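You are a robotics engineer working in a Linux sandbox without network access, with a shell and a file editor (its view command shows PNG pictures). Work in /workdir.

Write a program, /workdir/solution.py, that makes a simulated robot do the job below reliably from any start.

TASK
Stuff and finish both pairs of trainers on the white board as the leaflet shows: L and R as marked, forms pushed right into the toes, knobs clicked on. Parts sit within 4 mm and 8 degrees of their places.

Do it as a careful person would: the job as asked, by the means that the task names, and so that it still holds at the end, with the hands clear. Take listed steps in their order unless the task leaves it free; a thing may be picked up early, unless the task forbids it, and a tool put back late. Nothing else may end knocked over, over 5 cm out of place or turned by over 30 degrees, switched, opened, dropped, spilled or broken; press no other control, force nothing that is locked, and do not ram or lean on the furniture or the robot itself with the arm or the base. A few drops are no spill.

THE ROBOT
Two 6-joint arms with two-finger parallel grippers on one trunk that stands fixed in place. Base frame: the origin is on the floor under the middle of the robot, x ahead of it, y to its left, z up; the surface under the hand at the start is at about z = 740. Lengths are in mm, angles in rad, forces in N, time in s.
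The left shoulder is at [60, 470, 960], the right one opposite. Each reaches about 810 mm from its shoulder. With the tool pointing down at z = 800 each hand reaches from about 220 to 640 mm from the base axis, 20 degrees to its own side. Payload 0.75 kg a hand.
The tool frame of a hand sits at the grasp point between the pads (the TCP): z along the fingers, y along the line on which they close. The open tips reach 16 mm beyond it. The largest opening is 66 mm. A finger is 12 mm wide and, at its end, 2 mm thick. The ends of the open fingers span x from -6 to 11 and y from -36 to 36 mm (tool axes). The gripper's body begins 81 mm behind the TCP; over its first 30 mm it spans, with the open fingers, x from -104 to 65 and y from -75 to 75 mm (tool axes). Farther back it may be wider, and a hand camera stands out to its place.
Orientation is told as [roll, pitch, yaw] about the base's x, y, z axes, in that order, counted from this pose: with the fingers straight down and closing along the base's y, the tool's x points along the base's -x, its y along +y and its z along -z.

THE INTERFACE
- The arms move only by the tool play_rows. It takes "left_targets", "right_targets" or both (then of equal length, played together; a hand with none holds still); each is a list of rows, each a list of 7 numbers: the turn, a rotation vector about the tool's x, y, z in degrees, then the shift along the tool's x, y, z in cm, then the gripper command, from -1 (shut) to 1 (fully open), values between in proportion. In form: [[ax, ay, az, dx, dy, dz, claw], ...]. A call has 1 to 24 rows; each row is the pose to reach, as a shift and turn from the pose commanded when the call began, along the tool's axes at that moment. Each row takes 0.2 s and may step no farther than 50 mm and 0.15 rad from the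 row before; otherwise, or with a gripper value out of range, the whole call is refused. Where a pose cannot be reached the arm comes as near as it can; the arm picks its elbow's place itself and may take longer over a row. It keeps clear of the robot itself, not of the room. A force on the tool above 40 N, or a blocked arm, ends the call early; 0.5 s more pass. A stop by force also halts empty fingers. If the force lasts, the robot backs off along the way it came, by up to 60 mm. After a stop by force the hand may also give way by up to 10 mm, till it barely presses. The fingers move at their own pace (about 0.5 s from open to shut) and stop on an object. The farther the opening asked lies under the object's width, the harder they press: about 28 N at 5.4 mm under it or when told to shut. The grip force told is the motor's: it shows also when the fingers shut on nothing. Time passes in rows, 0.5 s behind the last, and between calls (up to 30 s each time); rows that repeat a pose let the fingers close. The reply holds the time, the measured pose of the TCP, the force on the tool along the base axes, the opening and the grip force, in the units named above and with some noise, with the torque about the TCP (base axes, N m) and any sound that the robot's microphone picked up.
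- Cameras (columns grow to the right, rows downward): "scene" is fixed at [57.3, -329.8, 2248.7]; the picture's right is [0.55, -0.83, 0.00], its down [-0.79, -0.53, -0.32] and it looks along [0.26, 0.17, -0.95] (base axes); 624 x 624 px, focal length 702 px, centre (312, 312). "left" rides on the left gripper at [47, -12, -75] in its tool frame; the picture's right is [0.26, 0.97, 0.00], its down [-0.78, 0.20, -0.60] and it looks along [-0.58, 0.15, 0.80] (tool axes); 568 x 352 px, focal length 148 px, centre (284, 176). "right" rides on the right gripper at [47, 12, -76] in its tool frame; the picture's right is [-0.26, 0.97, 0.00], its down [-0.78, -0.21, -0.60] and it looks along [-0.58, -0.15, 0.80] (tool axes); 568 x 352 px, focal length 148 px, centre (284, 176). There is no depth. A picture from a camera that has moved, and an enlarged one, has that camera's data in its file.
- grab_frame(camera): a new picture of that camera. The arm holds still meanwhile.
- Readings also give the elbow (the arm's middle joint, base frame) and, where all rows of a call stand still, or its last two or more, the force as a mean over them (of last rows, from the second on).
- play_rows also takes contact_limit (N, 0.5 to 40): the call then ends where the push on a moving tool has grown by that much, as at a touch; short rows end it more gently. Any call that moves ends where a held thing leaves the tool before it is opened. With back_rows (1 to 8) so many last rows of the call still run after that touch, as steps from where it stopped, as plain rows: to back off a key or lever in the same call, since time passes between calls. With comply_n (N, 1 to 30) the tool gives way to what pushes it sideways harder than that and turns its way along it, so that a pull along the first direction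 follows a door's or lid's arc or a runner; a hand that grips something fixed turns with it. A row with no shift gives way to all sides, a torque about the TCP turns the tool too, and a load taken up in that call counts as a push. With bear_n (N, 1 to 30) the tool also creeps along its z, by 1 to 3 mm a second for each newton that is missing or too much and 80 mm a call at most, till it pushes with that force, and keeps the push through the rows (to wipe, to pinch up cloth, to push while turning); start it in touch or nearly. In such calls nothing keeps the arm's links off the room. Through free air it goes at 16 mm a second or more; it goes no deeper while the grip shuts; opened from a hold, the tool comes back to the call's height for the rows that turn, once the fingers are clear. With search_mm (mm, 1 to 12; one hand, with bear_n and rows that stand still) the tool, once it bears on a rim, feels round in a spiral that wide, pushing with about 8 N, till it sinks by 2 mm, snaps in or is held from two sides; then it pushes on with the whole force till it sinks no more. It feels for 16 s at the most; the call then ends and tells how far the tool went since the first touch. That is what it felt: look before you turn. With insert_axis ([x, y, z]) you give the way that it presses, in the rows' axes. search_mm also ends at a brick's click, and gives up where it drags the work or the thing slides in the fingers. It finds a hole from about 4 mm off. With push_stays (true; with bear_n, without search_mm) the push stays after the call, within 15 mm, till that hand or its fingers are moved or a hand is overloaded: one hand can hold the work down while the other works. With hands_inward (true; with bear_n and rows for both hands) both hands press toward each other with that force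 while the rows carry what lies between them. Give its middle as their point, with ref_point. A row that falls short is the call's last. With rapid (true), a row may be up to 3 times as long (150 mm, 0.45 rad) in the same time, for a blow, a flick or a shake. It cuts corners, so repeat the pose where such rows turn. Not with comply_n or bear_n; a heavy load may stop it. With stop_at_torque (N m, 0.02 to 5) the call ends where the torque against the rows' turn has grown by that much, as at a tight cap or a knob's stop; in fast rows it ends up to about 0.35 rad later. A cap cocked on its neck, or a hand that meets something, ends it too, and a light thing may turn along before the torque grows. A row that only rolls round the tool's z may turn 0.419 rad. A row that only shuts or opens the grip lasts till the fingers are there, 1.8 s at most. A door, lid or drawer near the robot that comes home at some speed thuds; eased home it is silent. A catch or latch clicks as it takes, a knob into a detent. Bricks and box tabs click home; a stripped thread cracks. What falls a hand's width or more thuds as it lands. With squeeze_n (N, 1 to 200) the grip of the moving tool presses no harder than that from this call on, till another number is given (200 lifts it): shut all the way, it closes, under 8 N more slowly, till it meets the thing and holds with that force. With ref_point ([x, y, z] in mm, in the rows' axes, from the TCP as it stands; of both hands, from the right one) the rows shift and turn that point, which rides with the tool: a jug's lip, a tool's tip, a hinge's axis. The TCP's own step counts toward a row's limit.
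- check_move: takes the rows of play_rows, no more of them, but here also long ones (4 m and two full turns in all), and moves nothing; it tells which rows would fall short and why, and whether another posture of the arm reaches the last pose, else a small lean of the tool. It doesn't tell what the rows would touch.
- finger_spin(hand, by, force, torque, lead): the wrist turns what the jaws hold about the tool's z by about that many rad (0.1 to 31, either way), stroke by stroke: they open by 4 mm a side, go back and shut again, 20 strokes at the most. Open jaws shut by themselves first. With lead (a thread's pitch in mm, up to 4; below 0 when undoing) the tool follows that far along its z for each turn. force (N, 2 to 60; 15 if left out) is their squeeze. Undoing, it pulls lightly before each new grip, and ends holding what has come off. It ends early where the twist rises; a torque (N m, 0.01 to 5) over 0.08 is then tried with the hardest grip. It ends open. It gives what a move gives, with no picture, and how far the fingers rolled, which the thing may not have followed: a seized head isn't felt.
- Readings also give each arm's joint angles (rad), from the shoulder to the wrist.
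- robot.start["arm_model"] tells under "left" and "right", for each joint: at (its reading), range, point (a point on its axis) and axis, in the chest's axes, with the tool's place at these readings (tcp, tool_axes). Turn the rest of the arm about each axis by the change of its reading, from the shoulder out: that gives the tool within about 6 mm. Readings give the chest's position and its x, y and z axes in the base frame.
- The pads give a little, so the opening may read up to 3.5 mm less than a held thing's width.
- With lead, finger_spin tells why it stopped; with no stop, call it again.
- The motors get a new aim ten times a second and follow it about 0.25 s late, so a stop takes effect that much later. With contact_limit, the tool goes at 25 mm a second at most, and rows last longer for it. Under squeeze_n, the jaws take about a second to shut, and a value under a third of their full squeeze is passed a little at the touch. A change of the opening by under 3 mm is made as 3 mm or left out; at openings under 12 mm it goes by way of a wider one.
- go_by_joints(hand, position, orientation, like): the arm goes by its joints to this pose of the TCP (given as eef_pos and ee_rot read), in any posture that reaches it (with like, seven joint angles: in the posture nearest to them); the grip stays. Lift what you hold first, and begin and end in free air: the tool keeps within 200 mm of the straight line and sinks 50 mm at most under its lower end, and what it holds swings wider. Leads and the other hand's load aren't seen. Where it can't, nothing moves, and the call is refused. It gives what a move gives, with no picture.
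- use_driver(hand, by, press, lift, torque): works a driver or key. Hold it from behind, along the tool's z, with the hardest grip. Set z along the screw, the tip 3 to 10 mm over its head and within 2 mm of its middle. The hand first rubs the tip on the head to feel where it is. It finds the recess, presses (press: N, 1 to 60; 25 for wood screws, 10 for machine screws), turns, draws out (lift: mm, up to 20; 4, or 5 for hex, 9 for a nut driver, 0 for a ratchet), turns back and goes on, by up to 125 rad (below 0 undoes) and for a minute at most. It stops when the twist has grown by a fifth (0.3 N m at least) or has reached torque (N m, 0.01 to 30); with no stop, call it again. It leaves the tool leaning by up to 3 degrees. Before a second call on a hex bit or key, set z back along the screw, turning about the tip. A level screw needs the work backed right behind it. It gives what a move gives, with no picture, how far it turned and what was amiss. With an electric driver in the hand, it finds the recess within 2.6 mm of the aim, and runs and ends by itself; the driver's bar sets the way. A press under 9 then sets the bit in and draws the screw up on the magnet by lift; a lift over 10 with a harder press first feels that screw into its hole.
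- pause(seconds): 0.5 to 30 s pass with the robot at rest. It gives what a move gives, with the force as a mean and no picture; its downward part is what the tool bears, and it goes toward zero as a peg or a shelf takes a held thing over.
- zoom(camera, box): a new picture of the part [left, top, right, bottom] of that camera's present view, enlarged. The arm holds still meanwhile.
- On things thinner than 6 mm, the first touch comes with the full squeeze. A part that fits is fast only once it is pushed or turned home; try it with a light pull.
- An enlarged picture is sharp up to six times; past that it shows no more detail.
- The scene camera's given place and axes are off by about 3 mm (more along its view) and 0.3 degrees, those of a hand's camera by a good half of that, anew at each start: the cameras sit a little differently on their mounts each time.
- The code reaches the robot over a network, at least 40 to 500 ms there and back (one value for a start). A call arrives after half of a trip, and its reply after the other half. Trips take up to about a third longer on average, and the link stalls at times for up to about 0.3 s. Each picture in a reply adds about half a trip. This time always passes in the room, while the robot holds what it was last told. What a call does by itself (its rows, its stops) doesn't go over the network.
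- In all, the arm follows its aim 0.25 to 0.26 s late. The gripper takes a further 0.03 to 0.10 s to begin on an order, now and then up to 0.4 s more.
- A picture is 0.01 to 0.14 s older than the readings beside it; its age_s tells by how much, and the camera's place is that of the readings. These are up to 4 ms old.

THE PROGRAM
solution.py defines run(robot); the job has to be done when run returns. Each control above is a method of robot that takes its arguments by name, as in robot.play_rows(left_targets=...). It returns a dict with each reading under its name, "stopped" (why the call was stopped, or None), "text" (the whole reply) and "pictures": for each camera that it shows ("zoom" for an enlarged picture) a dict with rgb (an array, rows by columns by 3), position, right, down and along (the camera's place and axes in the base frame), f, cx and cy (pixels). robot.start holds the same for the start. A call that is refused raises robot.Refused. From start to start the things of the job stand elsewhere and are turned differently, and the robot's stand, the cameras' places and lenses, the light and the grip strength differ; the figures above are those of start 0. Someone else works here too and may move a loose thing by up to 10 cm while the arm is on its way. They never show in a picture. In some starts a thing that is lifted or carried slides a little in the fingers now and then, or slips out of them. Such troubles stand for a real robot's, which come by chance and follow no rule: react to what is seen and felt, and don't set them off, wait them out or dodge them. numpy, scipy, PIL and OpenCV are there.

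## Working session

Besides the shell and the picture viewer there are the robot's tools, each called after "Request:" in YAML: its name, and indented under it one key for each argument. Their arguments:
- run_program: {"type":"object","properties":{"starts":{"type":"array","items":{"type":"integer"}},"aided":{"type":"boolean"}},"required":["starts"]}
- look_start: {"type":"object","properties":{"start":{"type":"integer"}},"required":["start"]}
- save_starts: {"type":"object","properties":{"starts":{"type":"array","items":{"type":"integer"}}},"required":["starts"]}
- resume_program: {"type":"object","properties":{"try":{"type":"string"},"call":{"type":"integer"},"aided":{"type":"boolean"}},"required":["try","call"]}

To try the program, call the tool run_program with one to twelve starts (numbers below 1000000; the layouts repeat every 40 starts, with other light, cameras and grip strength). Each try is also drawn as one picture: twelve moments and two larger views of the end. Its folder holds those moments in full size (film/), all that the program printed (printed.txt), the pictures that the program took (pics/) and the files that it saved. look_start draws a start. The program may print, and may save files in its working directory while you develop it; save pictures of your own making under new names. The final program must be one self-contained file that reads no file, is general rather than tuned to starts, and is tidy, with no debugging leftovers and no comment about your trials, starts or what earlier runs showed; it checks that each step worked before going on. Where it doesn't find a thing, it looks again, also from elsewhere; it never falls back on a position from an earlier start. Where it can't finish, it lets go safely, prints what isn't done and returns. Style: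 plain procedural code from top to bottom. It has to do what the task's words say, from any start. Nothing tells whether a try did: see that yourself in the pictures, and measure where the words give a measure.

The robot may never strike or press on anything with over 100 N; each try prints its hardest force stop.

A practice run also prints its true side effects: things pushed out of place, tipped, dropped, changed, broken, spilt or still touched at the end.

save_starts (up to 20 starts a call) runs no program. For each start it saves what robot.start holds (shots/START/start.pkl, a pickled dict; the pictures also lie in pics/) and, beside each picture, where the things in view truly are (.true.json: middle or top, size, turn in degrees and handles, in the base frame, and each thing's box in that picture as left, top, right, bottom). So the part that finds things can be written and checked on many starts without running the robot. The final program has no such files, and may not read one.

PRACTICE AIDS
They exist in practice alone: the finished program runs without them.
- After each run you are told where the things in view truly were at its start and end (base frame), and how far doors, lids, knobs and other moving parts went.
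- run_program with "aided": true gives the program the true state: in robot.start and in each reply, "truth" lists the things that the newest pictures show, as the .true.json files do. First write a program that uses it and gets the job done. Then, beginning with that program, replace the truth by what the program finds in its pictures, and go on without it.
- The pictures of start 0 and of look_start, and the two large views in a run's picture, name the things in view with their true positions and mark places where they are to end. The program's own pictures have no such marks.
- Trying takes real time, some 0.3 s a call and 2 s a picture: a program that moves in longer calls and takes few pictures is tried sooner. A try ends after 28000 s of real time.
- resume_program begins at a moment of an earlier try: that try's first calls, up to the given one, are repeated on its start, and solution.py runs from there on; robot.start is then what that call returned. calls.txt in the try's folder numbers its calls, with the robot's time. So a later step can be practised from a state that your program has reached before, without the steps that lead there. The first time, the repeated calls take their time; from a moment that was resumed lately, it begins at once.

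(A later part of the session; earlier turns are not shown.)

Request:
run_program:
  starts: [161,162,163,165,166,169,170,172,174,176,177,178]
  aided: true

```text
start 161: the program ran to its end; ended at 1703 s after 949 calls; force stops 0; side effects: none; picture: runs/075_start161/film.png
truly, at the start (base frame, mm): small black trainer middle [491.0, -329.0, 787.0], turned -92.0 degrees; small shoe form middle [285.0, 421.0, 756.0], turned -172.0 degrees; small black trainer middle [460.0, 386.0, 787.0], turned -85.0 degrees; small shoe form middle [289.0, 219.0, 756.0], turned 11.0 degrees; small orange trainer middle [469.0, 241.0, 787.0], turned -85.0 degrees; small shoe form middle [315.0, -292.0, 756.0], turned 7.0 degrees; small orange trainer middle [576.0, -501.0, 787.0], turned 61.0 degrees; small shoe form middle [293.0, -433.0, 756.0], turned 121.0 degrees; black size ring middle [229.0, -149.0, 747.0], turned -90.0 degrees; orange size ring middle [225.0, -286.0, 747.0], turned 106.0 degrees; yellow lot card middle [268.0, -203.0, 782.0], turned 0.0 degrees; lacing knob middle [258.0, 135.0, 746.0], turned -90.0 degrees; lacing knob middle [244.0, 63.0, 746.0], turned 14.0 degrees; lacing knob middle [271.0, -43.0, 746.0], turned 27.0 degrees; lacing knob middle [235.0, -103.0, 746.0], turned 8.0 degrees; small orange left trainer tongue middle [471.0, 241.0, 805.0], turned to 0.0 degrees (shut -40.0, open 75.0)
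truly, at the end (base frame, mm): small black trainer middle [442.0, 115.0, 795.0], turned -90.0 degrees; small shoe form middle [488.0, 114.0, 783.0], turned -91.0 degrees; small black trainer middle [442.0, 17.0, 795.0], turned -91.0 degrees; small shoe form middle [485.0, 15.0, 783.0], turned -93.0 degrees; small orange trainer middle [438.0, -86.0, 795.0], turned -90.0 degrees; small shoe form middle [484.0, -85.0, 783.0], turned -88.0 degrees; small orange trainer middle [440.0, -185.0, 795.0], turned -90.0 degrees; black size ring middle [327.0, 64.0, 763.0], turned 44.0 degrees; orange size ring middle [327.0, -135.0, 763.0], turned -43.0 degrees; yellow lot card middle [556.0, -36.0, 793.0], turned -90.0 degrees; lacing knob middle [483.0, 115.0, 822.0], turned -73.0 degrees; lacing knob middle [483.0, 16.0, 822.0], turned -90.0 degrees; lacing knob middle [479.0, -85.0, 822.0], turned 27.0 degrees; lacing knob middle [481.0, -185.0, 822.0], turned 8.0 degrees
truly, parts that move: small orange left trainer tongue turns from -40 (shut) to 75 (open) degrees: 0 at the start, -0.3 to 54.2 on the way, 0.8 at the end; small black left trainer tongue turns from -40 (shut) to 75 (open) degrees: 0 at the start, -0.2 to 53.3 on the way, 0.9 at the end; small orange right trainer tongue turns from -40 (shut) to 75 (open) degrees: 0 at the start, -0.6 to 53.7 on the way, 0.8 at the end; small black right trainer tongue turns from -40 (shut) to 75 (open) degrees: 0 at the start, -3 to 54.1 on the way, -0.1 at the end
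Trouble: the orange L shoe is not where it was

start 162: the program ran to its end; ended at 1707 s after 1062 calls; force stops 0; side effects: none; picture: runs/075_start162/film.png
truly, at the start (base frame, mm): small black trainer middle [509.0, -208.0, 787.0], turned -92.0 degrees; small shoe form middle [492.0, 503.0, 756.0], turned 122.0 degrees; small black trainer middle [622.0, 539.0, 787.0], turned -8.0 degrees; small shoe form middle [324.0, 370.0, 756.0], turned 177.0 degrees; small orange trainer middle [488.0, 319.0, 787.0], turned -90.0 degrees; small shoe form middle [337.0, -174.0, 756.0], turned 6.0 degrees; small orange trainer middle [562.0, -351.0, 787.0], turned -102.0 degrees; small shoe form middle [347.0, -405.0, 756.0], turned 152.0 degrees; black size ring middle [359.0, -266.0, 747.0], turned -38.0 degrees; orange size ring middle [313.0, -316.0, 747.0], turned 179.0 degrees; yellow lot card middle [323.0, -18.0, 782.0], turned 14.0 degrees; lacing knob middle [334.0, 132.0, 746.0], turned -63.0 degrees; lacing knob middle [318.0, 261.0, 746.0], turned -125.0 degrees; lacing knob middle [282.0, 179.0, 746.0], turned -114.0 degrees; lacing knob middle [276.0, 72.0, 746.0], turned -84.0 degrees; small black left trainer tongue middle [511.0, -208.0, 805.0], turned to 0.0 degrees (shut -40.0, open 75.0)
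truly, at the end (base frame, mm): small black trainer middle [493.0, 214.0, 795.0], turned -91.0 degrees; small shoe form middle [535.0, 112.0, 783.0], turned -90.0 degrees; small black trainer middle [491.0, 115.0, 795.0], turned -90.0 degrees; small shoe form middle [537.0, 213.0, 783.0], turned -92.0 degrees; small orange trainer middle [491.0, 15.0, 795.0], turned -91.0 degrees; small shoe form middle [538.0, -85.0, 783.0], turned -86.0 degrees; small orange trainer middle [491.0, -85.0, 795.0], turned -90.0 degrees; black size ring middle [377.0, 165.0, 763.0], turned -5.0 degrees; orange size ring middle [377.0, -35.0, 763.0], turned 88.0 degrees; yellow lot card middle [609.0, 66.0, 793.0], turned 90.0 degrees; lacing knob middle [534.0, 214.0, 822.0], turned -63.0 degrees; lacing knob middle [533.0, 15.0, 822.0], turned 129.0 degrees; lacing knob middle [532.0, 114.0, 822.0], turned -114.0 degrees; lacing knob middle [532.0, -85.0, 822.0], turned -41.0 degrees
truly, parts that move: small black left trainer tongue turns from -40 (shut) to 75 (open) degrees: 0 at the start, -0.2 to 53.1 on the way, 1 at the end; small orange left trainer tongue turns from -40 (shut) to 75 (open) degrees: 0 at the start, -0.3 to 54.8 on the way, 0.4 at the end; small black right trainer tongue turns from -40 (shut) to 75 (open) degrees: 0 at the start, -0.3 to 54.3 on the way, 0.6 at the end; small orange right trainer tongue turns from -40 (shut) to 75 (open) degrees: 0 at the start, -0.3 to 55.3 on the way, 0.6 at the end

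start 163: the program ran to its end; ended at 1461 s after 913 calls; force stops 0; side effects: none; picture: runs/075_start163/film.png
truly, at the start (base frame, mm): small black trainer middle [591.0, -303.0, 787.0], turned -63.0 degrees; small shoe form middle [494.0, 424.0, 756.0], turned 129.0 degrees; small black trainer middle [725.0, 436.0, 787.0], turned 48.0 degrees; small shoe form middle [472.0, 287.0, 756.0], turned -153.0 degrees; small orange trainer middle [657.0, 233.0, 787.0], turned 79.0 degrees; small shoe form middle [407.0, -296.0, 756.0], turned 19.0 degrees; small orange trainer middle [675.0, -515.0, 787.0], turned 101.0 degrees; small shoe form middle [410.0, -450.0, 756.0], turned 4.0 degrees; black size ring middle [423.0, -135.0, 747.0], turned -43.0 degrees; orange size ring middle [386.0, -80.0, 747.0], turned -86.0 degrees; yellow lot card middle [413.0, -195.0, 782.0], turned -5.0 degrees; lacing knob middle [422.0, 150.0, 746.0], turned -76.0 degrees; lacing knob middle [440.0, 64.0, 746.0], turned -53.0 degrees; lacing knob middle [379.0, 20.0, 746.0], turned 79.0 degrees; lacing knob middle [431.0, -21.0, 746.0], turned -30.0 degrees; card stand middle [413.0, -195.0, 749.0], turned -5.0 degrees
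truly, at the end (base frame, mm): small black trainer middle [590.0, 113.0, 795.0], turned -90.0 degrees; small shoe form middle [635.0, 17.0, 783.0], turned -91.0 degrees; small black trainer middle [590.0, 16.0, 795.0], turned -91.0 degrees; small shoe form middle [628.0, 112.0, 783.0], turned -92.0 degrees; small orange trainer middle [598.0, -82.0, 795.0], turned -93.0 degrees; small shoe form middle [407.0, -296.0, 756.0], turned 19.0 degrees; small orange trainer middle [591.0, -186.0, 795.0], turned -91.0 degrees; small shoe form middle [560.0, -81.0, 807.0], turned -98.0 degrees; black size ring middle [423.0, -135.0, 747.0], turned -43.0 degrees; orange size ring middle [386.0, -80.0, 747.0], turned -86.0 degrees; yellow lot card middle [413.0, -195.0, 782.0], turned -5.0 degrees; lacing knob middle [422.0, 150.0, 746.0], turned -76.0 degrees; lacing knob middle [440.0, 64.0, 746.0], turned -53.0 degrees; lacing knob middle [379.0, 20.0, 746.0], turned 79.0 degrees; lacing knob middle [431.0, -21.0, 746.0], turned -30.0 degrees
truly, parts that move: small orange left trainer tongue turns from -40 (shut) to 75 (open) degrees: 0 at the start, -40 to 2.1 on the way, -12.7 at the end; small black left trainer tongue turns from -40 (shut) to 75 (open) degrees: 0 at the start, -0.3 to 54.1 on the way, 1.6 at the end; small black right trainer tongue turns from -40 (shut) to 75 (open) degrees: 0.3 at the start, -0.5 to 58.5 on the way, 1.2 at the end; small orange right trainer tongue turns from -40 (shut) to 75 (open) degrees: 0 at the start, 0 to 4.7 on the way, 0.8 at the end
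Trouble: the black R shoe is not where it was
Trouble: the form does not move in the orange L shoe
Trouble: the orange L shoe is not where it was
Trouble: the orange L shoe is not where it was
FAILED at 19 a form in the toe of the orange L trainer

start 165: the program ran to its end; ended at 1559 s after 989 calls; force stops 0; side effects: none; picture: runs/075_start165/film.png
truly, at the start (base frame, mm): small black trainer middle [595.0, -205.0, 787.0], turned -94.0 degrees; small shoe form middle [388.0, 520.0, 756.0], turned 73.0 degrees; small black trainer middle [555.0, 537.0, 787.0], turned -160.0 degrees; small shoe form middle [351.0, 362.0, 756.0], turned -8.0 degrees; small orange trainer middle [598.0, 357.0, 787.0], turned -88.0 degrees; small shoe form middle [390.0, -206.0, 756.0], turned 9.0 degrees; small orange trainer middle [526.0, -325.0, 787.0], turned -88.0 degrees; small shoe form middle [401.0, -468.0, 756.0], turned 161.0 degrees; black size ring middle [310.0, -232.0, 747.0], turned 147.0 degrees; orange size ring middle [366.0, 19.0, 747.0], turned -58.0 degrees; yellow lot card middle [351.0, -101.0, 782.0], turned 5.0 degrees; lacing knob middle [376.0, 238.0, 746.0], turned 94.0 degrees; lacing knob middle [337.0, 184.0, 746.0], turned -103.0 degrees; lacing knob middle [335.0, 135.0, 746.0], turned -5.0 degrees; lacing knob middle [395.0, 102.0, 746.0], turned 97.0 degrees; card stand middle [351.0, -101.0, 749.0], turned 5.0 degrees
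truly, at the end (base frame, mm): small black trainer middle [539.0, 214.0, 795.0], turned -89.0 degrees; small shoe form middle [585.0, 115.0, 783.0], turned -90.0 degrees; small black trainer middle [539.0, 116.0, 795.0], turned -90.0 degrees; small shoe form middle [586.0, 213.0, 783.0], turned -87.0 degrees; small orange trainer middle [540.0, 15.0, 795.0], turned -89.0 degrees; small shoe form middle [587.0, -82.0, 783.0], turned -89.0 degrees; small orange trainer middle [541.0, -86.0, 795.0], turned -89.0 degrees; small shoe form middle [585.0, 14.0, 783.0], turned -93.0 degrees; black size ring middle [426.0, 165.0, 763.0], turned 145.0 degrees; orange size ring middle [427.0, -34.0, 763.0], turned -71.0 degrees; yellow lot card middle [656.0, 66.0, 793.0], turned 90.0 degrees; lacing knob middle [581.0, 115.0, 822.0], turned -10.0 degrees; lacing knob middle [580.0, 214.0, 822.0], turned -88.0 degrees; lacing knob middle [582.0, -85.0, 822.0], turned -9.0 degrees; lacing knob middle [581.0, 16.0, 822.0], turned 43.0 degrees
truly, parts that move: small orange left trainer tongue turns from -40 (shut) to 75 (open) degrees: 0 at the start, -0.4 to 59.4 on the way, 0.8 at the end; small black left trainer tongue turns from -40 (shut) to 75 (open) degrees: 0 at the start, -0.4 to 53.7 on the way, 1 at the end; small black right trainer tongue turns from -40 (shut) to 75 (open) degrees: 0 at the start, -0.2 to 53.6 on the way, 1 at the end; small orange right trainer tongue turns from -40 (shut) to 75 (open) degrees: 0 at the start, -0.3 to 54.2 on the way, 0.5 at the end

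start 166: the program ran to its end; ended at 1821 s after 1079 calls; force stops 0; side effects: none; picture: runs/075_start166/film.png
truly, at the start (base frame, mm): small black trainer middle [584.0, -252.0, 787.0], turned -90.0 degrees; small shoe form middle [455.0, 475.0, 756.0], turned -19.0 degrees; small black trainer middle [639.0, 444.0, 787.0], turned -107.0 degrees; small shoe form middle [420.0, 271.0, 756.0], turned 177.0 degrees; small orange trainer middle [586.0, 282.0, 787.0], turned -93.0 degrees; small shoe form middle [409.0, -289.0, 756.0], turned 1.0 degrees; small orange trainer middle [609.0, -479.0, 787.0], turned -120.0 degrees; small shoe form middle [422.0, -424.0, 756.0], turned -20.0 degrees; black size ring middle [398.0, -86.0, 747.0], turned 142.0 degrees; orange size ring middle [433.0, -30.0, 747.0], turned -113.0 degrees; yellow lot card middle [401.0, -145.0, 782.0], turned 0.0 degrees; lacing knob middle [412.0, 177.0, 746.0], turned -155.0 degrees; lacing knob middle [402.0, 128.0, 746.0], turned -93.0 degrees; lacing knob middle [429.0, 73.0, 746.0], turned -141.0 degrees; lacing knob middle [404.0, 23.0, 746.0], turned -97.0 degrees; card stand middle [401.0, -145.0, 749.0], turned 0.0 degrees
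truly, at the end (base frame, mm): small black trainer middle [590.0, 166.0, 795.0], turned -92.0 degrees; small shoe form middle [634.0, 164.0, 783.0], turned -95.0 degrees; small black trainer middle [590.0, 66.0, 795.0], turned -92.0 degrees; small shoe form middle [635.0, 65.0, 783.0], turned -93.0 degrees; small orange trainer middle [592.0, -36.0, 795.0], turned -88.0 degrees; small shoe form middle [633.0, -133.0, 783.0], turned -84.0 degrees; small orange trainer middle [591.0, -136.0, 795.0], turned -90.0 degrees; small shoe form middle [635.0, -33.0, 783.0], turned -89.0 degrees; black size ring middle [477.0, 114.0, 763.0], turned 173.0 degrees; orange size ring middle [476.0, -85.0, 763.0], turned -113.0 degrees; yellow lot card middle [706.0, 15.0, 793.0], turned 90.0 degrees; lacing knob middle [631.0, 166.0, 822.0], turned 114.0 degrees; lacing knob middle [631.0, 65.0, 822.0], turned -180.0 degrees; lacing knob middle [632.0, -136.0, 822.0], turned -144.0 degrees; lacing knob middle [633.0, -34.0, 822.0], turned -83.0 degrees
truly, parts that move: small orange left trainer tongue turns from -40 (shut) to 75 (open) degrees: 0 at the start, -4.1 to 61.6 on the way, 0.5 at the end; small black left trainer tongue turns from -40 (shut) to 75 (open) degrees: 0 at the start, -0.3 to 54.2 on the way, 0.5 at the end; small black right trainer tongue turns from -40 (shut) to 75 (open) degrees: 0 at the start, -0.8 to 63.9 on the way, 0.6 at the end; small orange right trainer tongue turns from -40 (shut) to 75 (open) degrees: 0 at the start, -0.3 to 54.1 on the way, 0.3 at the end
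Trouble: something keeps the hand from the black L shoe

start 169: the program ran to its end; ended at 1957 s after 1097 calls; force stops 0; side effects: none; picture: runs/075_start169/film.png
truly, at the start (base frame, mm): small black trainer middle [491.0, -357.0, 787.0], turned 80.0 degrees; small shoe form middle [369.0, 351.0, 756.0], turned 157.0 degrees; small black trainer middle [560.0, 343.0, 787.0], turned 108.0 degrees; small shoe form middle [338.0, 193.0, 756.0], turned -168.0 degrees; small orange trainer middle [534.0, 177.0, 787.0], turned -98.0 degrees; small shoe form middle [314.0, -373.0, 756.0], turned 5.0 degrees; small orange trainer middle [489.0, -556.0, 787.0], turned 180.0 degrees; small shoe form middle [349.0, -532.0, 756.0], turned 82.0 degrees; black size ring middle [339.0, -186.0, 747.0], turned -42.0 degrees; orange size ring middle [283.0, -181.0, 747.0], turned -95.0 degrees; yellow lot card middle [298.0, -252.0, 782.0], turned 0.0 degrees; lacing knob middle [322.0, 91.0, 746.0], turned 58.0 degrees; lacing knob middle [286.0, 38.0, 746.0], turned 100.0 degrees; lacing knob middle [344.0, 7.0, 746.0], turned -3.0 degrees; lacing knob middle [336.0, -72.0, 746.0], turned -59.0 degrees; small black left trainer tongue middle [489.0, -357.0, 805.0], turned to 0.0 degrees (shut -40.0, open 75.0)
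truly, at the end (base frame, mm): small black trainer middle [490.0, 64.0, 795.0], turned -90.0 degrees; small shoe form middle [535.0, 63.0, 783.0], turned -93.0 degrees; small black trainer middle [491.0, -35.0, 795.0], turned -90.0 degrees; small shoe form middle [533.0, -233.0, 783.0], turned -85.0 degrees; small orange trainer middle [491.0, -135.0, 795.0], turned -90.0 degrees; small shoe form middle [536.0, -138.0, 783.0], turned -87.0 degrees; small orange trainer middle [491.0, -234.0, 795.0], turned -91.0 degrees; small shoe form middle [534.0, -33.0, 783.0], turned -87.0 degrees; black size ring middle [377.0, 15.0, 763.0], turned -11.0 degrees; orange size ring middle [377.0, -184.0, 763.0], turned -6.0 degrees; yellow lot card middle [606.0, -84.0, 793.0], turned 90.0 degrees; lacing knob middle [532.0, -35.0, 822.0], turned 56.0 degrees; lacing knob middle [531.0, 65.0, 822.0], turned 11.0 degrees; lacing knob middle [532.0, -235.0, 822.0], turned -4.0 degrees; lacing knob middle [532.0, -135.0, 822.0], turned -59.0 degrees
truly, parts that move: small black left trainer tongue turns from -40 (shut) to 75 (open) degrees: 0 at the start, -0.3 to 53.8 on the way, 0.9 at the end; small orange right trainer tongue turns from -40 (shut) to 75 (open) degrees: 0 at the start, -0.3 to 53.1 on the way, 0.4 at the end; small orange left trainer tongue turns from -40 (shut) to 75 (open) degrees: 0 at the start, -0.3 to 54.5 on the way, 0.6 at the end; small black right trainer tongue turns from -40 (shut) to 75 (open) degrees: 0 at the start, -0.4 to 53.5 on the way, 0.4 at the end

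start 170: the program ran to its end; ended at 1641 s after 974 calls; force stops 0; side effects: none; picture: runs/075_start170/film.png
truly, at the start (base frame, mm): small black trainer middle [513.0, -194.0, 787.0], turned -89.0 degrees; small shoe form middle [369.0, 604.0, 756.0], turned -40.0 degrees; small black trainer middle [583.0, 594.0, 787.0], turned 62.0 degrees; small shoe form middle [329.0, 383.0, 756.0], turned 173.0 degrees; small orange trainer middle [520.0, 395.0, 787.0], turned -103.0 degrees; small shoe form middle [325.0, -133.0, 756.0], turned 22.0 degrees; small orange trainer middle [533.0, -375.0, 787.0], turned 175.0 degrees; small shoe form middle [330.0, -287.0, 756.0], turned -27.0 degrees; black size ring middle [335.0, 59.0, 747.0], turned 122.0 degrees; orange size ring middle [263.0, 281.0, 747.0], turned 103.0 degrees; yellow lot card middle [320.0, -37.0, 782.0], turned -6.0 degrees; lacing knob middle [329.0, 297.0, 746.0], turned -91.0 degrees; lacing knob middle [338.0, 237.0, 746.0], turned -109.0 degrees; lacing knob middle [320.0, 180.0, 746.0], turned 158.0 degrees; lacing knob middle [307.0, 111.0, 746.0], turned -101.0 degrees; card stand middle [320.0, -37.0, 749.0], turned -6.0 degrees
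truly, at the end (base frame, mm): small black trainer middle [490.0, 264.0, 795.0], turned -90.0 degrees; small shoe form middle [536.0, 164.0, 783.0], turned -93.0 degrees; small black trainer middle [491.0, 164.0, 795.0], turned -90.0 degrees; small shoe form middle [537.0, 263.0, 783.0], turned -89.0 degrees; small orange trainer middle [490.0, 66.0, 795.0], turned -91.0 degrees; small shoe form middle [535.0, 64.0, 783.0], turned -94.0 degrees; small orange trainer middle [492.0, -35.0, 795.0], turned -88.0 degrees; small shoe form middle [537.0, -32.0, 783.0], turned -85.0 degrees; black size ring middle [376.0, 215.0, 763.0], turned 121.0 degrees; orange size ring middle [377.0, 15.0, 763.0], turned -152.0 degrees; yellow lot card middle [606.0, 115.0, 793.0], turned 90.0 degrees; lacing knob middle [531.0, 66.0, 822.0], turned -179.0 degrees; lacing knob middle [532.0, 163.0, 822.0], turned -109.0 degrees; lacing knob middle [531.0, 265.0, 822.0], turned 158.0 degrees; lacing knob middle [533.0, -34.0, 822.0], turned -100.0 degrees; white wax crayon middle [451.0, -843.0, 747.0], turned -90.0 degrees
truly, parts that move: small orange left trainer tongue turns from -40 (shut) to 75 (open) degrees: 0 at the start, -9 to 53.9 on the way, -0.4 at the end; small black left trainer tongue turns from -40 (shut) to 75 (open) degrees: 0 at the start, -15.5 to 55.1 on the way, 1.1 at the end; small black right trainer tongue turns from -40 (shut) to 75 (open) degrees: 0 at the start, -0.3 to 53.9 on the way, 0.4 at the end; small orange right trainer tongue turns from -40 (shut) to 75 (open) degrees: 0 at the start, -0.3 to 54.2 on the way, 0.9 at the end
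Trouble: the form is not where it was
Trouble: the form is not where it was

start 172: the program ran to its end; ended at 524 s after 309 calls; force stops 0; side effects: none; picture: runs/075_start172/film.png
truly, at the start (base frame, mm): small black trainer middle [624.0, -252.0, 787.0], turned 73.0 degrees; small shoe form middle [473.0, 474.0, 756.0], turned -6.0 degrees; small black trainer middle [673.0, 539.0, 787.0], turned 171.0 degrees; small shoe form middle [485.0, 340.0, 756.0], turned 164.0 degrees; small orange trainer middle [691.0, 354.0, 787.0], turned -91.0 degrees; small shoe form middle [411.0, -201.0, 756.0], turned -8.0 degrees; small orange trainer middle [672.0, -402.0, 787.0], turned 85.0 degrees; small shoe form middle [426.0, -367.0, 756.0], turned -20.0 degrees; black size ring middle [396.0, -8.0, 747.0], turned 170.0 degrees; orange size ring middle [408.0, 47.0, 747.0], turned 18.0 degrees; yellow lot card middle [414.0, -74.0, 782.0], turned 24.0 degrees; lacing knob middle [413.0, 285.0, 746.0], turned -83.0 degrees; lacing knob middle [396.0, 181.0, 746.0], turned 112.0 degrees; lacing knob middle [383.0, 101.0, 746.0], turned -58.0 degrees; lacing knob middle [440.0, 105.0, 746.0], turned 22.0 degrees; card stand middle [414.0, -74.0, 749.0], turned 24.0 degrees
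truly, at the end (base frame, mm): small black trainer middle [588.0, 214.0, 795.0], turned -89.0 degrees; small shoe form middle [473.0, 474.0, 756.0], turned -6.0 degrees; small black trainer middle [592.0, 111.0, 801.0], turned -84.0 degrees; small shoe form middle [485.0, 340.0, 756.0], turned 164.0 degrees; small orange trainer middle [691.0, 354.0, 787.0], turned -91.0 degrees; small shoe form middle [411.0, -201.0, 756.0], turned -8.0 degrees; small orange trainer middle [672.0, -402.0, 787.0], turned 85.0 degrees; small shoe form middle [426.0, -367.0, 756.0], turned -20.0 degrees; black size ring middle [396.0, -8.0, 747.0], turned 170.0 degrees; orange size ring middle [408.0, 47.0, 747.0], turned 18.0 degrees; yellow lot card middle [414.0, -74.0, 782.0], turned 24.0 degrees; lacing knob middle [413.0, 285.0, 746.0], turned -83.0 degrees; lacing knob middle [396.0, 181.0, 746.0], turned 112.0 degrees; lacing knob middle [383.0, 101.0, 746.0], turned -58.0 degrees; lacing knob middle [440.0, 105.0, 746.0], turned 22.0 degrees
truly, parts that move: small orange left trainer tongue turns from -40 (shut) to 75 (open) degrees: 0 at the start, 0 to 0 on the way, 0 at the end; small black left trainer tongue turns from -40 (shut) to 75 (open) degrees: 0 at the start, 0 to 0.5 on the way, 0.4 at the end; small black right trainer tongue turns from -40 (shut) to 75 (open) degrees: 0 at the start, -0.3 to 0.3 on the way, 0.3 at the end; small orange right trainer tongue turns from -40 (shut) to 75 (open) degrees: 0 at the start, 0 to 0 on the way, 0 at the end
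Trouble: the left arm was stopped: stopped in row 5 (left hand): the held thing left the tool; the commanded pose is now the measured one
Trouble: the black R shoe is not where it was
Trouble: the left arm was stopped: out of reach
Trouble: the black R shoe is not to be seen
Trouble: the black R shoe is not to be seen
FAILED at 3 the black R trainer in its bay

start 174: the program ran to its end; ended at 1480 s after 740 calls; force stops 10, the hardest at 53 N; side effects: kids card foot tipped; kids form2 is still touched; kids orange right is still touched; picture: runs/075_start174/film.png
truly, at the start (base frame, mm): small black trainer middle [598.0, -252.0, 787.0], turned -81.0 degrees; small shoe form middle [382.0, 423.0, 756.0], turned 54.0 degrees; small black trainer middle [576.0, 479.0, 787.0], turned 34.0 degrees; small shoe form middle [448.0, 284.0, 756.0], turned 161.0 degrees; small orange trainer middle [663.0, 273.0, 787.0], turned 98.0 degrees; small shoe form middle [435.0, -261.0, 756.0], turned -2.0 degrees; small orange trainer middle [618.0, -413.0, 787.0], turned -68.0 degrees; small shoe form middle [402.0, -432.0, 756.0], turned -4.0 degrees; black size ring middle [432.0, -73.0, 747.0], turned 63.0 degrees; orange size ring middle [367.0, -90.0, 747.0], turned 46.0 degrees; yellow lot card middle [418.0, -153.0, 782.0], turned 0.0 degrees; lacing knob middle [404.0, 187.0, 746.0], turned -23.0 degrees; lacing knob middle [445.0, 117.0, 746.0], turned -78.0 degrees; lacing knob middle [412.0, 67.0, 746.0], turned -154.0 degrees; lacing knob middle [404.0, -16.0, 746.0], turned -70.0 degrees; card stand middle [418.0, -153.0, 749.0], turned 0.0 degrees
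truly, at the end (base frame, mm): small black trainer middle [591.0, 165.0, 795.0], turned -90.0 degrees; small shoe form middle [635.0, 164.0, 783.0], turned -91.0 degrees; small black trainer middle [589.0, 67.0, 795.0], turned -90.0 degrees; small shoe form middle [634.0, 68.0, 783.0], turned -90.0 degrees; small orange trainer middle [591.0, -36.0, 795.0], turned -89.0 degrees; small shoe form middle [445.0, -252.0, 819.0], turned -5.0 degrees; small orange trainer middle [450.0, -203.0, 805.0], turned -6.0 degrees; small shoe form middle [637.0, -36.0, 783.0], turned -89.0 degrees; black size ring middle [432.0, -73.0, 747.0], turned 63.0 degrees; orange size ring middle [367.0, -90.0, 747.0], turned 46.0 degrees; yellow lot card middle [421.0, -108.0, 781.0], turned 12.0 degrees; lacing knob middle [404.0, 187.0, 746.0], turned -23.0 degrees; lacing knob middle [445.0, 117.0, 746.0], turned -78.0 degrees; lacing knob middle [412.0, 67.0, 746.0], turned -154.0 degrees; lacing knob middle [404.0, -16.0, 746.0], turned -70.0 degrees; small orange right trainer tongue middle [450.0, -205.0, 822.0], turned to 0.9 degrees (shut -40.0, open 75.0)
truly, parts that move: small orange left trainer tongue turns from -40 (shut) to 75 (open) degrees: 0 at the start, -0.6 to 60.7 on the way, 1.3 at the end; small black left trainer tongue turns from -40 (shut) to 75 (open) degrees: 0 at the start, -0.3 to 53.9 on the way, 1.6 at the end; small black right trainer tongue turns from -40 (shut) to 75 (open) degrees: 0 at the start, -0.3 to 54 on the way, 0.7 at the end; small orange right trainer tongue turns from -40 (shut) to 75 (open) degrees: 0 at the start, -40 to 1.5 on the way, 0.9 at the end
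While pressing, the right arm was stopped: stopped in row 22 (right hand): the force on the tool passed its limit at 40 N (the readings are from after the stop); the commanded pose is now the measured one
Trouble: the form does not go into the orange R shoe
Trouble: the right arm was stopped: stopped in row 6 (right hand): the force on the tool passed its limit at 40 N (the readings are from after the stop); the commanded pose is now the measured one
Trouble: the right arm was stopped: stopped in row 6 (right hand): the force on the tool passed its limit at 40 N (the readings are from after the stop); the commanded pose is now the measured one
Trouble: the right arm was stopped: stopped in row 5 (right hand): the force on the tool passed its limit at 48 N (the readings are from after the stop); the commanded pose is now the measured one
Trouble: the right arm was stopped: stopped in row 5 (right hand): the force on the tool passed its limit at 48 N (the readings are from after the stop); the commanded pose is now the measured one
FAILED at 22 a form in the toe of the orange R trainer
Trouble: the right arm was stopped: stopped in row 4 (right hand): the force on the tool passed its limit at 44 N (the readings are from after the stop); the commanded pose is now the measured one
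Trouble: the right arm was stopped: stopped in row 5 (right hand): the force on the tool passed its limit at 49 N (the readings are from after the stop); the commanded pose is now the measured one
Trouble: the right arm was stopped: stopped in row 4 (right hand): the force on the tool passed its limit at 44 N (the readings are from after the stop); the commanded pose is now the measured one
Trouble: the right arm was stopped: stopped in row 4 (right hand): the force on the tool passed its limit at 53 N (the readings are from after the stop); the commanded pose is now the measured one
Trouble: the right arm was stopped: stopped in row 4 (right hand): the force on the tool passed its limit at 50 N (the readings are from after the stop); the commanded pose is now the measured one

start 176: the program ran to its end; ended at 1708 s after 1090 calls; force stops 0; side effects: none; picture: runs/075_start176/film.png
truly, at the start (base frame, mm): small black trainer middle [690.0, -251.0, 787.0], turned -99.0 degrees; small shoe form middle [434.0, 490.0, 756.0], turned -134.0 degrees; small black trainer middle [629.0, 483.0, 787.0], turned -141.0 degrees; small shoe form middle [414.0, 316.0, 756.0], turned 162.0 degrees; small orange trainer middle [587.0, 310.0, 787.0], turned -88.0 degrees; small shoe form middle [435.0, -254.0, 756.0], turned -5.0 degrees; small orange trainer middle [708.0, -416.0, 787.0], turned -71.0 degrees; small shoe form middle [458.0, -485.0, 756.0], turned 168.0 degrees; black size ring middle [433.0, 20.0, 747.0], turned 137.0 degrees; orange size ring middle [439.0, -51.0, 747.0], turned 152.0 degrees; yellow lot card middle [407.0, -115.0, 782.0], turned -17.0 degrees; lacing knob middle [390.0, 210.0, 746.0], turned 117.0 degrees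; lacing knob middle [444.0, 164.0, 746.0], turned 15.0 degrees; lacing knob middle [432.0, 97.0, 746.0], turned -61.0 degrees; lacing knob middle [381.0, 24.0, 746.0], turned -91.0 degrees; card stand middle [407.0, -115.0, 749.0], turned -17.0 degrees
truly, at the end (base frame, mm): small black trainer middle [590.0, 166.0, 795.0], turned -90.0 degrees; small shoe form middle [634.0, 165.0, 783.0], turned -94.0 degrees; small black trainer middle [591.0, 67.0, 795.0], turned -91.0 degrees; small shoe form middle [636.0, 68.0, 783.0], turned -89.0 degrees; small orange trainer middle [589.0, -36.0, 795.0], turned -90.0 degrees; small shoe form middle [636.0, -132.0, 783.0], turned -89.0 degrees; small orange trainer middle [591.0, -135.0, 795.0], turned -90.0 degrees; black size ring middle [477.0, 115.0, 763.0], turned 138.0 degrees; orange size ring middle [477.0, -85.0, 763.0], turned 151.0 degrees; yellow lot card middle [706.0, 14.0, 793.0], turned 90.0 degrees; lacing knob middle [631.0, 166.0, 822.0], turned -1.0 degrees; lacing knob middle [632.0, 66.0, 822.0], turned -17.0 degrees; lacing knob middle [630.0, -36.0, 822.0], turned -78.0 degrees; lacing knob middle [632.0, -135.0, 822.0], turned -151.0 degrees
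truly, parts that move: small orange left trainer tongue turns from -40 (shut) to 75 (open) degrees: 0 at the start, -1.2 to 54.8 on the way, 0.8 at the end; small black left trainer tongue turns from -40 (shut) to 75 (open) degrees: 0 at the start, -0.7 to 54.3 on the way, 0.7 at the end; small black right trainer tongue turns from -40 (shut) to 75 (open) degrees: 0 at the start, -0.4 to 57 on the way, 0.4 at the end; small orange right trainer tongue turns from -40 (shut) to 75 (open) degrees: 0 at the start, -0.3 to 54.3 on the way, 0.9 at the end
Trouble: the right arm was stopped: stopped in row 4 (right hand): the held thing left the tool; the commanded pose is now the measured one
Trouble: the left arm was stopped: stopped in row 2 (left hand): the held thing left the tool; the commanded pose is now the measured one

start 177: the program ran to its end; ended at 1734 s after 1044 calls; force stops 0; side effects: none; picture: runs/075_start177/film.png
truly, at the start (base frame, mm): small black trainer middle [558.0, -209.0, 787.0], turned -89.0 degrees; small shoe form middle [406.0, 506.0, 756.0], turned -127.0 degrees; small black trainer middle [635.0, 484.0, 787.0], turned -102.0 degrees; small shoe form middle [359.0, 357.0, 756.0], turned 168.0 degrees; small orange trainer middle [559.0, 309.0, 787.0], turned -93.0 degrees; small shoe form middle [385.0, -205.0, 756.0], turned -176.0 degrees; small orange trainer middle [539.0, -414.0, 787.0], turned 23.0 degrees; small shoe form middle [378.0, -348.0, 756.0], turned 161.0 degrees; black size ring middle [328.0, -12.0, 747.0], turned -171.0 degrees; orange size ring middle [386.0, -20.0, 747.0], turned -111.0 degrees; yellow lot card middle [351.0, -81.0, 782.0], turned -7.0 degrees; lacing knob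 middle [342.0, 242.0, 746.0], turned -97.0 degrees; lacing knob middle [365.0, 174.0, 746.0], turned -9.0 degrees; lacing knob middle [364.0, 33.0, 746.0], turned -96.0 degrees; lacing knob middle [389.0, 85.0, 746.0], turned 164.0 degrees; card stand middle [351.0, -81.0, 749.0], turned -7.0 degrees
truly, at the end (base frame, mm): small black trainer middle [540.0, 215.0, 795.0], turned -91.0 degrees; small shoe form middle [587.0, 212.0, 783.0], turned -93.0 degrees; small black trainer middle [540.0, 114.0, 795.0], turned -90.0 degrees; small shoe form middle [583.0, 112.0, 783.0], turned -91.0 degrees; small orange trainer middle [541.0, 14.0, 795.0], turned -92.0 degrees; small shoe form middle [586.0, -87.0, 783.0], turned -90.0 degrees; small orange trainer middle [541.0, -85.0, 795.0], turned -90.0 degrees; small shoe form middle [586.0, 13.0, 783.0], turned -90.0 degrees; black size ring middle [427.0, 164.0, 763.0], turned -176.0 degrees; orange size ring middle [427.0, -36.0, 763.0], turned -126.0 degrees; yellow lot card middle [658.0, 66.0, 794.0], turned 90.0 degrees; lacing knob middle [581.0, 214.0, 822.0], turned -37.0 degrees; lacing knob middle [581.0, 114.0, 822.0], turned -10.0 degrees; lacing knob middle [582.0, -86.0, 822.0], turned -83.0 degrees; lacing knob middle [582.0, 14.0, 822.0], turned 121.0 degrees
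truly, parts that move: small orange left trainer tongue turns from -40 (shut) to 75 (open) degrees: 0.1 at the start, -0.3 to 59.3 on the way, 0.8 at the end; small black left trainer tongue turns from -40 (shut) to 75 (open) degrees: 0 at the start, -0.3 to 54.5 on the way, 1 at the end; small black right trainer tongue turns from -40 (shut) to 75 (open) degrees: 0 at the start, -1.2 to 52.9 on the way, -0.3 at the end; small orange right trainer tongue turns from -40 (shut) to 75 (open) degrees: 0 at the start, -0.3 to 55.1 on the way, 0.7 at the end

start 178: the program ran to its end; ended at 2068 s after 1205 calls; force stops 0; side effects: none; picture: runs/075_start178/film.png
truly, at the start (base frame, mm): small black trainer middle [605.0, -330.0, 787.0], turned -85.0 degrees; small shoe form middle [409.0, 402.0, 756.0], turned -6.0 degrees; small black trainer middle [617.0, 422.0, 787.0], turned 173.0 degrees; small shoe form middle [423.0, 249.0, 756.0], turned 176.0 degrees; small orange trainer middle [587.0, 236.0, 787.0], turned -97.0 degrees; small shoe form middle [409.0, -315.0, 756.0], turned 0.0 degrees; small orange trainer middle [602.0, -488.0, 787.0], turned 73.0 degrees; small shoe form middle [406.0, -453.0, 756.0], turned 49.0 degrees; black size ring middle [378.0, -123.0, 747.0], turned -177.0 degrees; orange size ring middle [434.0, -84.0, 747.0], turned -72.0 degrees; yellow lot card middle [426.0, -186.0, 782.0], turned -3.0 degrees; lacing knob middle [424.0, 149.0, 746.0], turned -121.0 degrees; lacing knob middle [442.0, 39.0, 746.0], turned -110.0 degrees; lacing knob middle [382.0, 77.0, 746.0], turned 136.0 degrees; lacing knob middle [388.0, 16.0, 746.0], turned -34.0 degrees; card stand middle [426.0, -186.0, 749.0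], turned -3.0 degrees
truly, at the end (base frame, mm): small black trainer middle [591.0, 115.0, 795.0], turned -90.0 degrees; small shoe form middle [634.0, 15.0, 783.0], turned -91.0 degrees; small black trainer middle [590.0, 16.0, 795.0], turned -91.0 degrees; small shoe form middle [635.0, 113.0, 783.0], turned -94.0 degrees; small orange trainer middle [590.0, -88.0, 795.0], turned -88.0 degrees; small shoe form middle [631.0, -185.0, 783.0], turned -86.0 degrees; small orange trainer middle [590.0, -184.0, 795.0], turned -90.0 degrees; black size ring middle [478.0, 65.0, 763.0], turned -88.0 degrees; orange size ring middle [476.0, -135.0, 763.0], turned -87.0 degrees; yellow lot card middle [703.0, -35.0, 793.0], turned 90.0 degrees; lacing knob middle [631.0, 15.0, 822.0], turned 168.0 degrees; lacing knob middle [633.0, 115.0, 822.0], turned -139.0 degrees; lacing knob middle [632.0, -86.0, 822.0], turned 134.0 degrees; lacing knob middle [632.0, -184.0, 822.0], turned -34.0 degrees
truly, parts that move: small orange left trainer tongue turns from -40 (shut) to 75 (open) degrees: 0 at the start, -0.2 to 53.5 on the way, 0 at the end; small black left trainer tongue turns from -40 (shut) to 75 (open) degrees: 0 at the start, -0.3 to 53.8 on the way, 0.5 at the end; small black right trainer tongue turns from -40 (shut) to 75 (open) degrees: 0 at the start, -0.4 to 55.1 on the way, 0.5 at the end; small orange right trainer tongue turns from -40 (shut) to 75 (open) degrees: 0 at the start, -0.4 to 57 on the way, 0.4 at the end
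Trouble: the black L shoe is not where it was
Trouble: the left arm was stopped: stopped in row 5 (left hand): the held thing left the tool; the commanded pose is now the measured one
Trouble: the right arm was stopped: stopped in row 4 (right hand): the held thing left the tool; the commanded pose is now the measured one
```

```bash
cd /workdir; sed -n '/STEP 3 /,$p' runs/075_start172/log.txt | grep -v lookout | cut -c1-260 | head -40
```

```text
[94] STEP 3 seat_shoe (1,) cpu 7
[94]  leg black R shoe cost 6.3 left 93 to (65.0 500.0 0.0 @150.0) REGRIP
[96]   sight black R shoe True 79/127 (85.5 475.0 -0.0 @-99.2) moved [-0.6  0.6] truth-me [-1.2  0.   0. ] yaw 0.4 tilt 0/0
[104]   held width 18.7 q [-0.28  0.85  0.85  0.21  1.43 -1.61] truth-me [-1.7  1.2  0.1] yaw 1.2 tilt 0/0
[111]   let go dp [-0.1  0.5  0.1] dr [0.1 0.2 0.5] 18.7
[113]  leg black R shoe cost 3.3 left 215 to (3.3 50.0 8.0 @-0.0) 
[116]   sight black R shoe True 104/138 (65.5 502.4 -0.0 @151.3) moved [0.5 2.4] truth-me [-2.3 -0.4  0. ] yaw -0.1 tilt 0/0
[126] Trouble: the left arm was stopped: stopped in row 5 (left hand): the held thing left the tool; the commanded pose is now the measured one
[126] RECOVER left dp [ 2.3 -1.7 24.9] dr [ 0.1 -0.9  0.7]
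[137] survey True (-589.8 -64.0 -740.0 @0.2)  off [ 2.99 -2.43  0.  ]
[137]  leg black R shoe cost 3.3 left 206 to (3.3 50.0 8.0 @-0.0) 
[140]   sight black R shoe False 7/146 (64.7 507.7 0.3 @154.6) moved [0. 0.] truth-me [-23.5 -63.   -0.3] yaw 0.6 tilt 0/0
[140] Trouble: the black R shoe is not where it was
[140] RECOVER
[150] survey True (-589.8 -64.0 -740.0 @0.2)  off [ 2.99 -2.43  0.  ]
[150]  leg black R shoe cost 3.2 left 215 to (3.3 50.0 8.0 @-0.0) 
[152]   sight black R shoe True 98/136 (42.9 444.9 0.0 @155.1) moved [1.  3.4] truth-me [-1.5 -0.1 -0. ] yaw 0.2 tilt 0/0
[162]   held width 18.7 q [ 0.52  0.91  0.8   0.17  0.92 -0.33] truth-me [ 1.  -2.7 -3.3] yaw 6.3 tilt 4/0
[171]   let go dp [ 2.5 -0.8  4.7] dr [-1.2 -1.   0.8] 18.7
[172] Trouble: the left arm was stopped: out of reach
[172] RECOVER left dp [3.2 0.1 5.6] dr [-0.9 -1.3  0.9]
[242] survey False (-589.8 -64.0 -740.0 @0.2) black_L_shoe(1.4 150.1 8.0 @0.5) orange_L_shoe(104.4 288.5 -0.1 @-1.2) orange_R_shoe(85.0 -466.5 -0.1 @175.3) card(-173.3 -139.3 5.0 @-66.5) form(-114.5 409.4 0.0 @84.3) form(-102.7 274.8 0.0 @-106.0) form(-176.3 -
[242] Trouble: the black R shoe is not to be seen
[242] RECOVER
[307] survey False (-589.8 -64.0 -740.0 @0.2) black_L_shoe(1.4 150.1 8.0 @0.5) orange_L_shoe(104.4 288.5 -0.1 @-1.2) orange_R_shoe(85.0 -466.5 -0.1 @175.3) card(-173.3 -139.3 5.0 @-66.5) form(-114.5 409.4 0.0 @84.3) form(-102.7 274.8 0.0 @-106.0) form(-176.3 -
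[307] Trouble: the black R shoe is not to be seen
[307] FAILED at 3 the black R trainer in its bay
[309] END black L shoe shoe (0.5 149.7 8.0 @1.2) tilt 0
[309] END orange L shoe shoe (103.0 290.1 0.0 @-0.8) tilt 0
[309] END orange R shoe shoe (86.7 -466.0 0.0 @175.2) tilt 0
[309] END black size ring (-190.7 -73.0 0.0 @-99.8) 0
[309] END orange size ring (-178.9 -18.0 0.0 @108.2) 0
[309] END yellow lot card (-172.5 -138.9 5.0 @114.2) 0
[309] END lacing knob (-174.8 220.1 0.0 @7.2) 0
[309] END lacing knob (-191.4 116.0 0.0 @-157.8) 0
[309] END lacing knob (-204.1 36.0 0.0 @32.2) 0
[309] END lacing knob (-147.1 40.2 0.0 @112.2) 0
```

```bash
cd /workdir; sed -n '/STEP 21 /,$p' runs/075_start174/log.txt | grep -v lookout | cut -c1-230 | head -24; echo; sed -n '/STEP 11 /,/STEP 19/p' runs/075_start163/log.txt | grep -v "lookout\|CHECKP" | cut -c1-230 | head -70
```

```text
[694] STEP 21 bring_near (3,) cpu 48
[694]   fingers 0.0 right
[694]   fingers 0.9 right
[694]   fingers 0.0 right
[694]   fingers 0.0 right
[694]   fingers 0.0 left
[694]   fingers 0.0 left
[694]   fingers 0.0 right
[694]   fingers 0.0 right
[694]   fingers 0.0 left
[694]   fingers 0.0 left
[694]   fingers 0.0 right
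[694]   fingers 0.0 right
[694]   fingers 0.0 left
[694]   fingers 0.0 left
[694]   fingers 0.2 right
[694]   fingers 0.2 right
[694]   fingers 0.2 left
[694]   fingers 0.2 left
[694] CHECKPOINT 22 call 694 clock 1389.9
[694] STEP 22 put_form (3,) cpu 53
[694]  leg form cost 3.9 right 2 to (-11.5 -151.4 81.0 @1.7) 
[697]   sight form True 27/33 (-151.4 -275.7 -0.0 @87.6) moved [ 0.7 -0.3] truth-me [-0.8 -0.4  0. ] yaw 0.4 tilt 0/0
[704]   held width 54.5 q [0.59 0.92 0.67 0.04 1.54 0.53] truth-me [-1.2 -0.4 -3.5] yaw 1.8 tilt 46/45

[336] STEP 11 bring_near (1,) cpu 21
[336]   fingers inf left
[336]   fingers 6.8 left
[336]   fingers 0.0 right
[336]   fingers 0.0 right
[336]   fingers 0.0 left
[336]   fingers 0.0 left
[336]   fingers 0.0 right
[336]   fingers 0.0 right
[336]   fingers 0.0 left
[336]   fingers 0.0 left
[336]   fingers 0.0 right
[336]   fingers 0.0 right
[336]   fingers 0.0 left
[336]   fingers 0.0 left
[336]   fingers 0.2 right
[336]   fingers 0.2 right
[336]   fingers 0.2 left
[336]   fingers 0.3 left
[336]  leg black R shoe cost 10.9 left 218 to (-45.0 300.0 0.0 @-30.0) REGRIP
[338]   sight black R shoe True 89/100 (1.6 51.7 8.0 @-0.1) moved [-0.9  0.5] truth-me [1.7 0.4 0. ] yaw -0.7 tilt 0/0
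[350]   held width 18.6 q [ 0.19  0.65  1.44  0.91  0.92 -1.7 ] truth-me [ 0.3 -0.3 -0.7] yaw 0.1 tilt 1/0
[352]   let go dp [0.2 0.1 0.9] dr [0.2 0.4 0.1] 18.6
[354]   fingers 0.0 right
[354]   fingers 0.0 right
[354]   fingers 0.0 left
[354]   fingers 0.0 left
[354]   fingers 0.0 right
[354]   fingers 0.0 right
[354]   fingers 0.0 left
[354]   fingers 0.0 left
[354]   fingers 0.0 right
[354]   fingers 0.0 right
[354]   fingers 0.0 left
[354]   fingers 0.0 left
[354]   fingers 0.2 right
[354]   fingers 0.2 right
[354]   fingers 0.2 left
[354]   fingers 0.3 left
[354]  leg black R shoe cost 6.0 left 23 to (20.0 313.0 0.0 @-90.0) 
[356]   sight black R shoe True 109/138 (-44.3 300.1 0.0 @-30.0) moved [0.7 0.1] truth-me [-0.2 -0.1 -0. ] yaw 0.2 tilt 0/0
[363]   held width 18.6 q [ 0.38  0.86  0.83  0.09  1.3  -0.71] truth-me [-0.8 -0.3  0.4] yaw 1.1 tilt 0/0
[366]   let go dp [-0.4  0.5 -0.4] dr [0.1 0.3 0.5] 18.4
[369]   sight black R shoe True 122/140 (18.2 313.7 -0.0 @-88.9) moved [-1.8  0.7] truth-me [ 0.2 -0.5  0. ] yaw 0.1 tilt 0/0
[369] STEP 12 put_form (1,) cpu 32
[369]  leg form cost 4.0 left 2 to (17.9 328.7 73.0 @-88.9) 
[372]   sight form True 27/31 (-92.9 459.3 0.0 @-140.4) moved [0.3 0.2] truth-me [-1.2 -0.5 -0. ] yaw -0.4 tilt 0/0
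[379]   held width 54.8 q [ 0.25  0.84  0.86 -0.01  1.45 -1.33] truth-me [-1.6 -0.3 -1. ] yaw -1.1 tilt 45/45
[380]   sight black R shoe True 60/66 (19.3 311.5 -0.0 @-88.5) moved [ 1.1 -2.2] truth-me [-0.9  1.6  0. ] yaw -0.3 tilt 0/0
[382]   let go dp [-0.4  3.9 -0.6] dr [ 0.3  0.1 -0.7] 54.8
[385]   AFTER shoe (17.4 312.1 0.0 @-88.8) tilt 0 form [-38.    0.4  35. ] yaw 0 tilt 0
[385] STEP 13 drag_form (1,) cpu 35
[385]   fingers 0.0 left
[388]   sight black R shoe True 82/90 (17.6 312.0 0.0 @-88.8) moved [-1.7  0.5] truth-me [-0.2  0.1 -0. ] yaw 0.0 tilt 0/0
[393]   sight black R shoe True 73/78 (18.0 312.0 -0.0 @-89.0) moved [0.4 0. ] truth-me [0.4 0.1 0. ] yaw 0.1 tilt 0/0
[398]   sight black R shoe True 71/79 (18.4 312.2 -0.0 @-89.0) moved [0.4 0.1] truth-me [ 0.1 -0.   0. ] yaw 0.2 tilt 0/0
[403]   sight black R shoe True 70/80 (18.4 311.7 0.0 @-89.3) moved [ 0.  -0.5] truth-me [ 0.   0.4 -0. ] yaw 0.5 tilt 0/0
[408]   sight black R shoe True 64/78 (19.1 312.2 -0.0 @-89.4) moved [0.7 0.5] truth-me [ 0.3 -0.   0. ] yaw 0.5 tilt 0/0
[413]   sight black R shoe True 73/78 (19.2 312.1 -0.0 @-89.5) moved [ 0.1 -0.1] truth-me [0.2 0.1 0. ] yaw -0.3 tilt 0/0
[418]   sight black R shoe True 68/79 (19.6 312.0 0.0 @-89.7) moved [ 0.4 -0.1] truth-me [-0.2  0.1 -0. ] yaw -0.1 tilt 0/0
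[427]   dragged -59.1,1,51 -31.5,-2,47 -60.1,2,51 -34.1,-0,48 -60.1,-0,51 -33.3,-0,50 -58.8,0,51 -37.7,2,51 -59.9,1,51 -36.1,1,51 -60.4,3,51 -35.1,-1,51 -58.6,-0,42 -56.1,1,40 -48.5,-1,36 -42.4,-1,37 -34.9,-2,36 -27.6,-3,35 COLLAR
[427] STEP 14 push_form (1,) cpu 35
[427]   fingers 0.0 left
[429]   sight black R shoe True 91/100 (21.6 313.1 -0.0 @-88.1) moved [2.  1.1] truth-me [-0.2  0.1  0. ] yaw 0.3 tilt 0/0
[432]   sight black R shoe True 73/78 (21.3 313.4 0.0 @-88.0) moved [-0.4  0.3] truth-me [ 0.2 -0.2 -0. ] yaw 0.2 tilt 0/0
[443]   sight black R shoe True 82/96 (21.7 313.4 -0.0 @-87.4) moved [0.4 0. ] truth-me [-0.2 -0.3  0. ] yaw 0.6 tilt 0/0
[447]   sight black R shoe True 81/114 (22.4 312.6 -0.0 @-87.3) moved [ 0.7 -0.8] truth-me [-1.   0.6  0. ] yaw 0.5 tilt 0/0
[448]   RESULT seen 38.7,1.2,1.6 shoe (21.4 313.2 0.0 @-86.8) tilt 0 form [38.1  1.7 35. ] yaw 1 tilt 0
[448]   pushed False -44.6,-1,42 -31.2,-0,26 -21.6,-1,24 -19.9,0,26 -17.8,2,28 -15.4,-1,31 -13.3,-1,35 -15.5,-2,37 -14.8,-1,36 -21.6,-1,24 -19.8,0,26 -17.8,1,28 -15.4,-2,31 -13.2,-1,35 -15.5,-2,37 -14.8,-1,36 next [-13.7  -8.5   1
[448]   fingers 0.0 left
```

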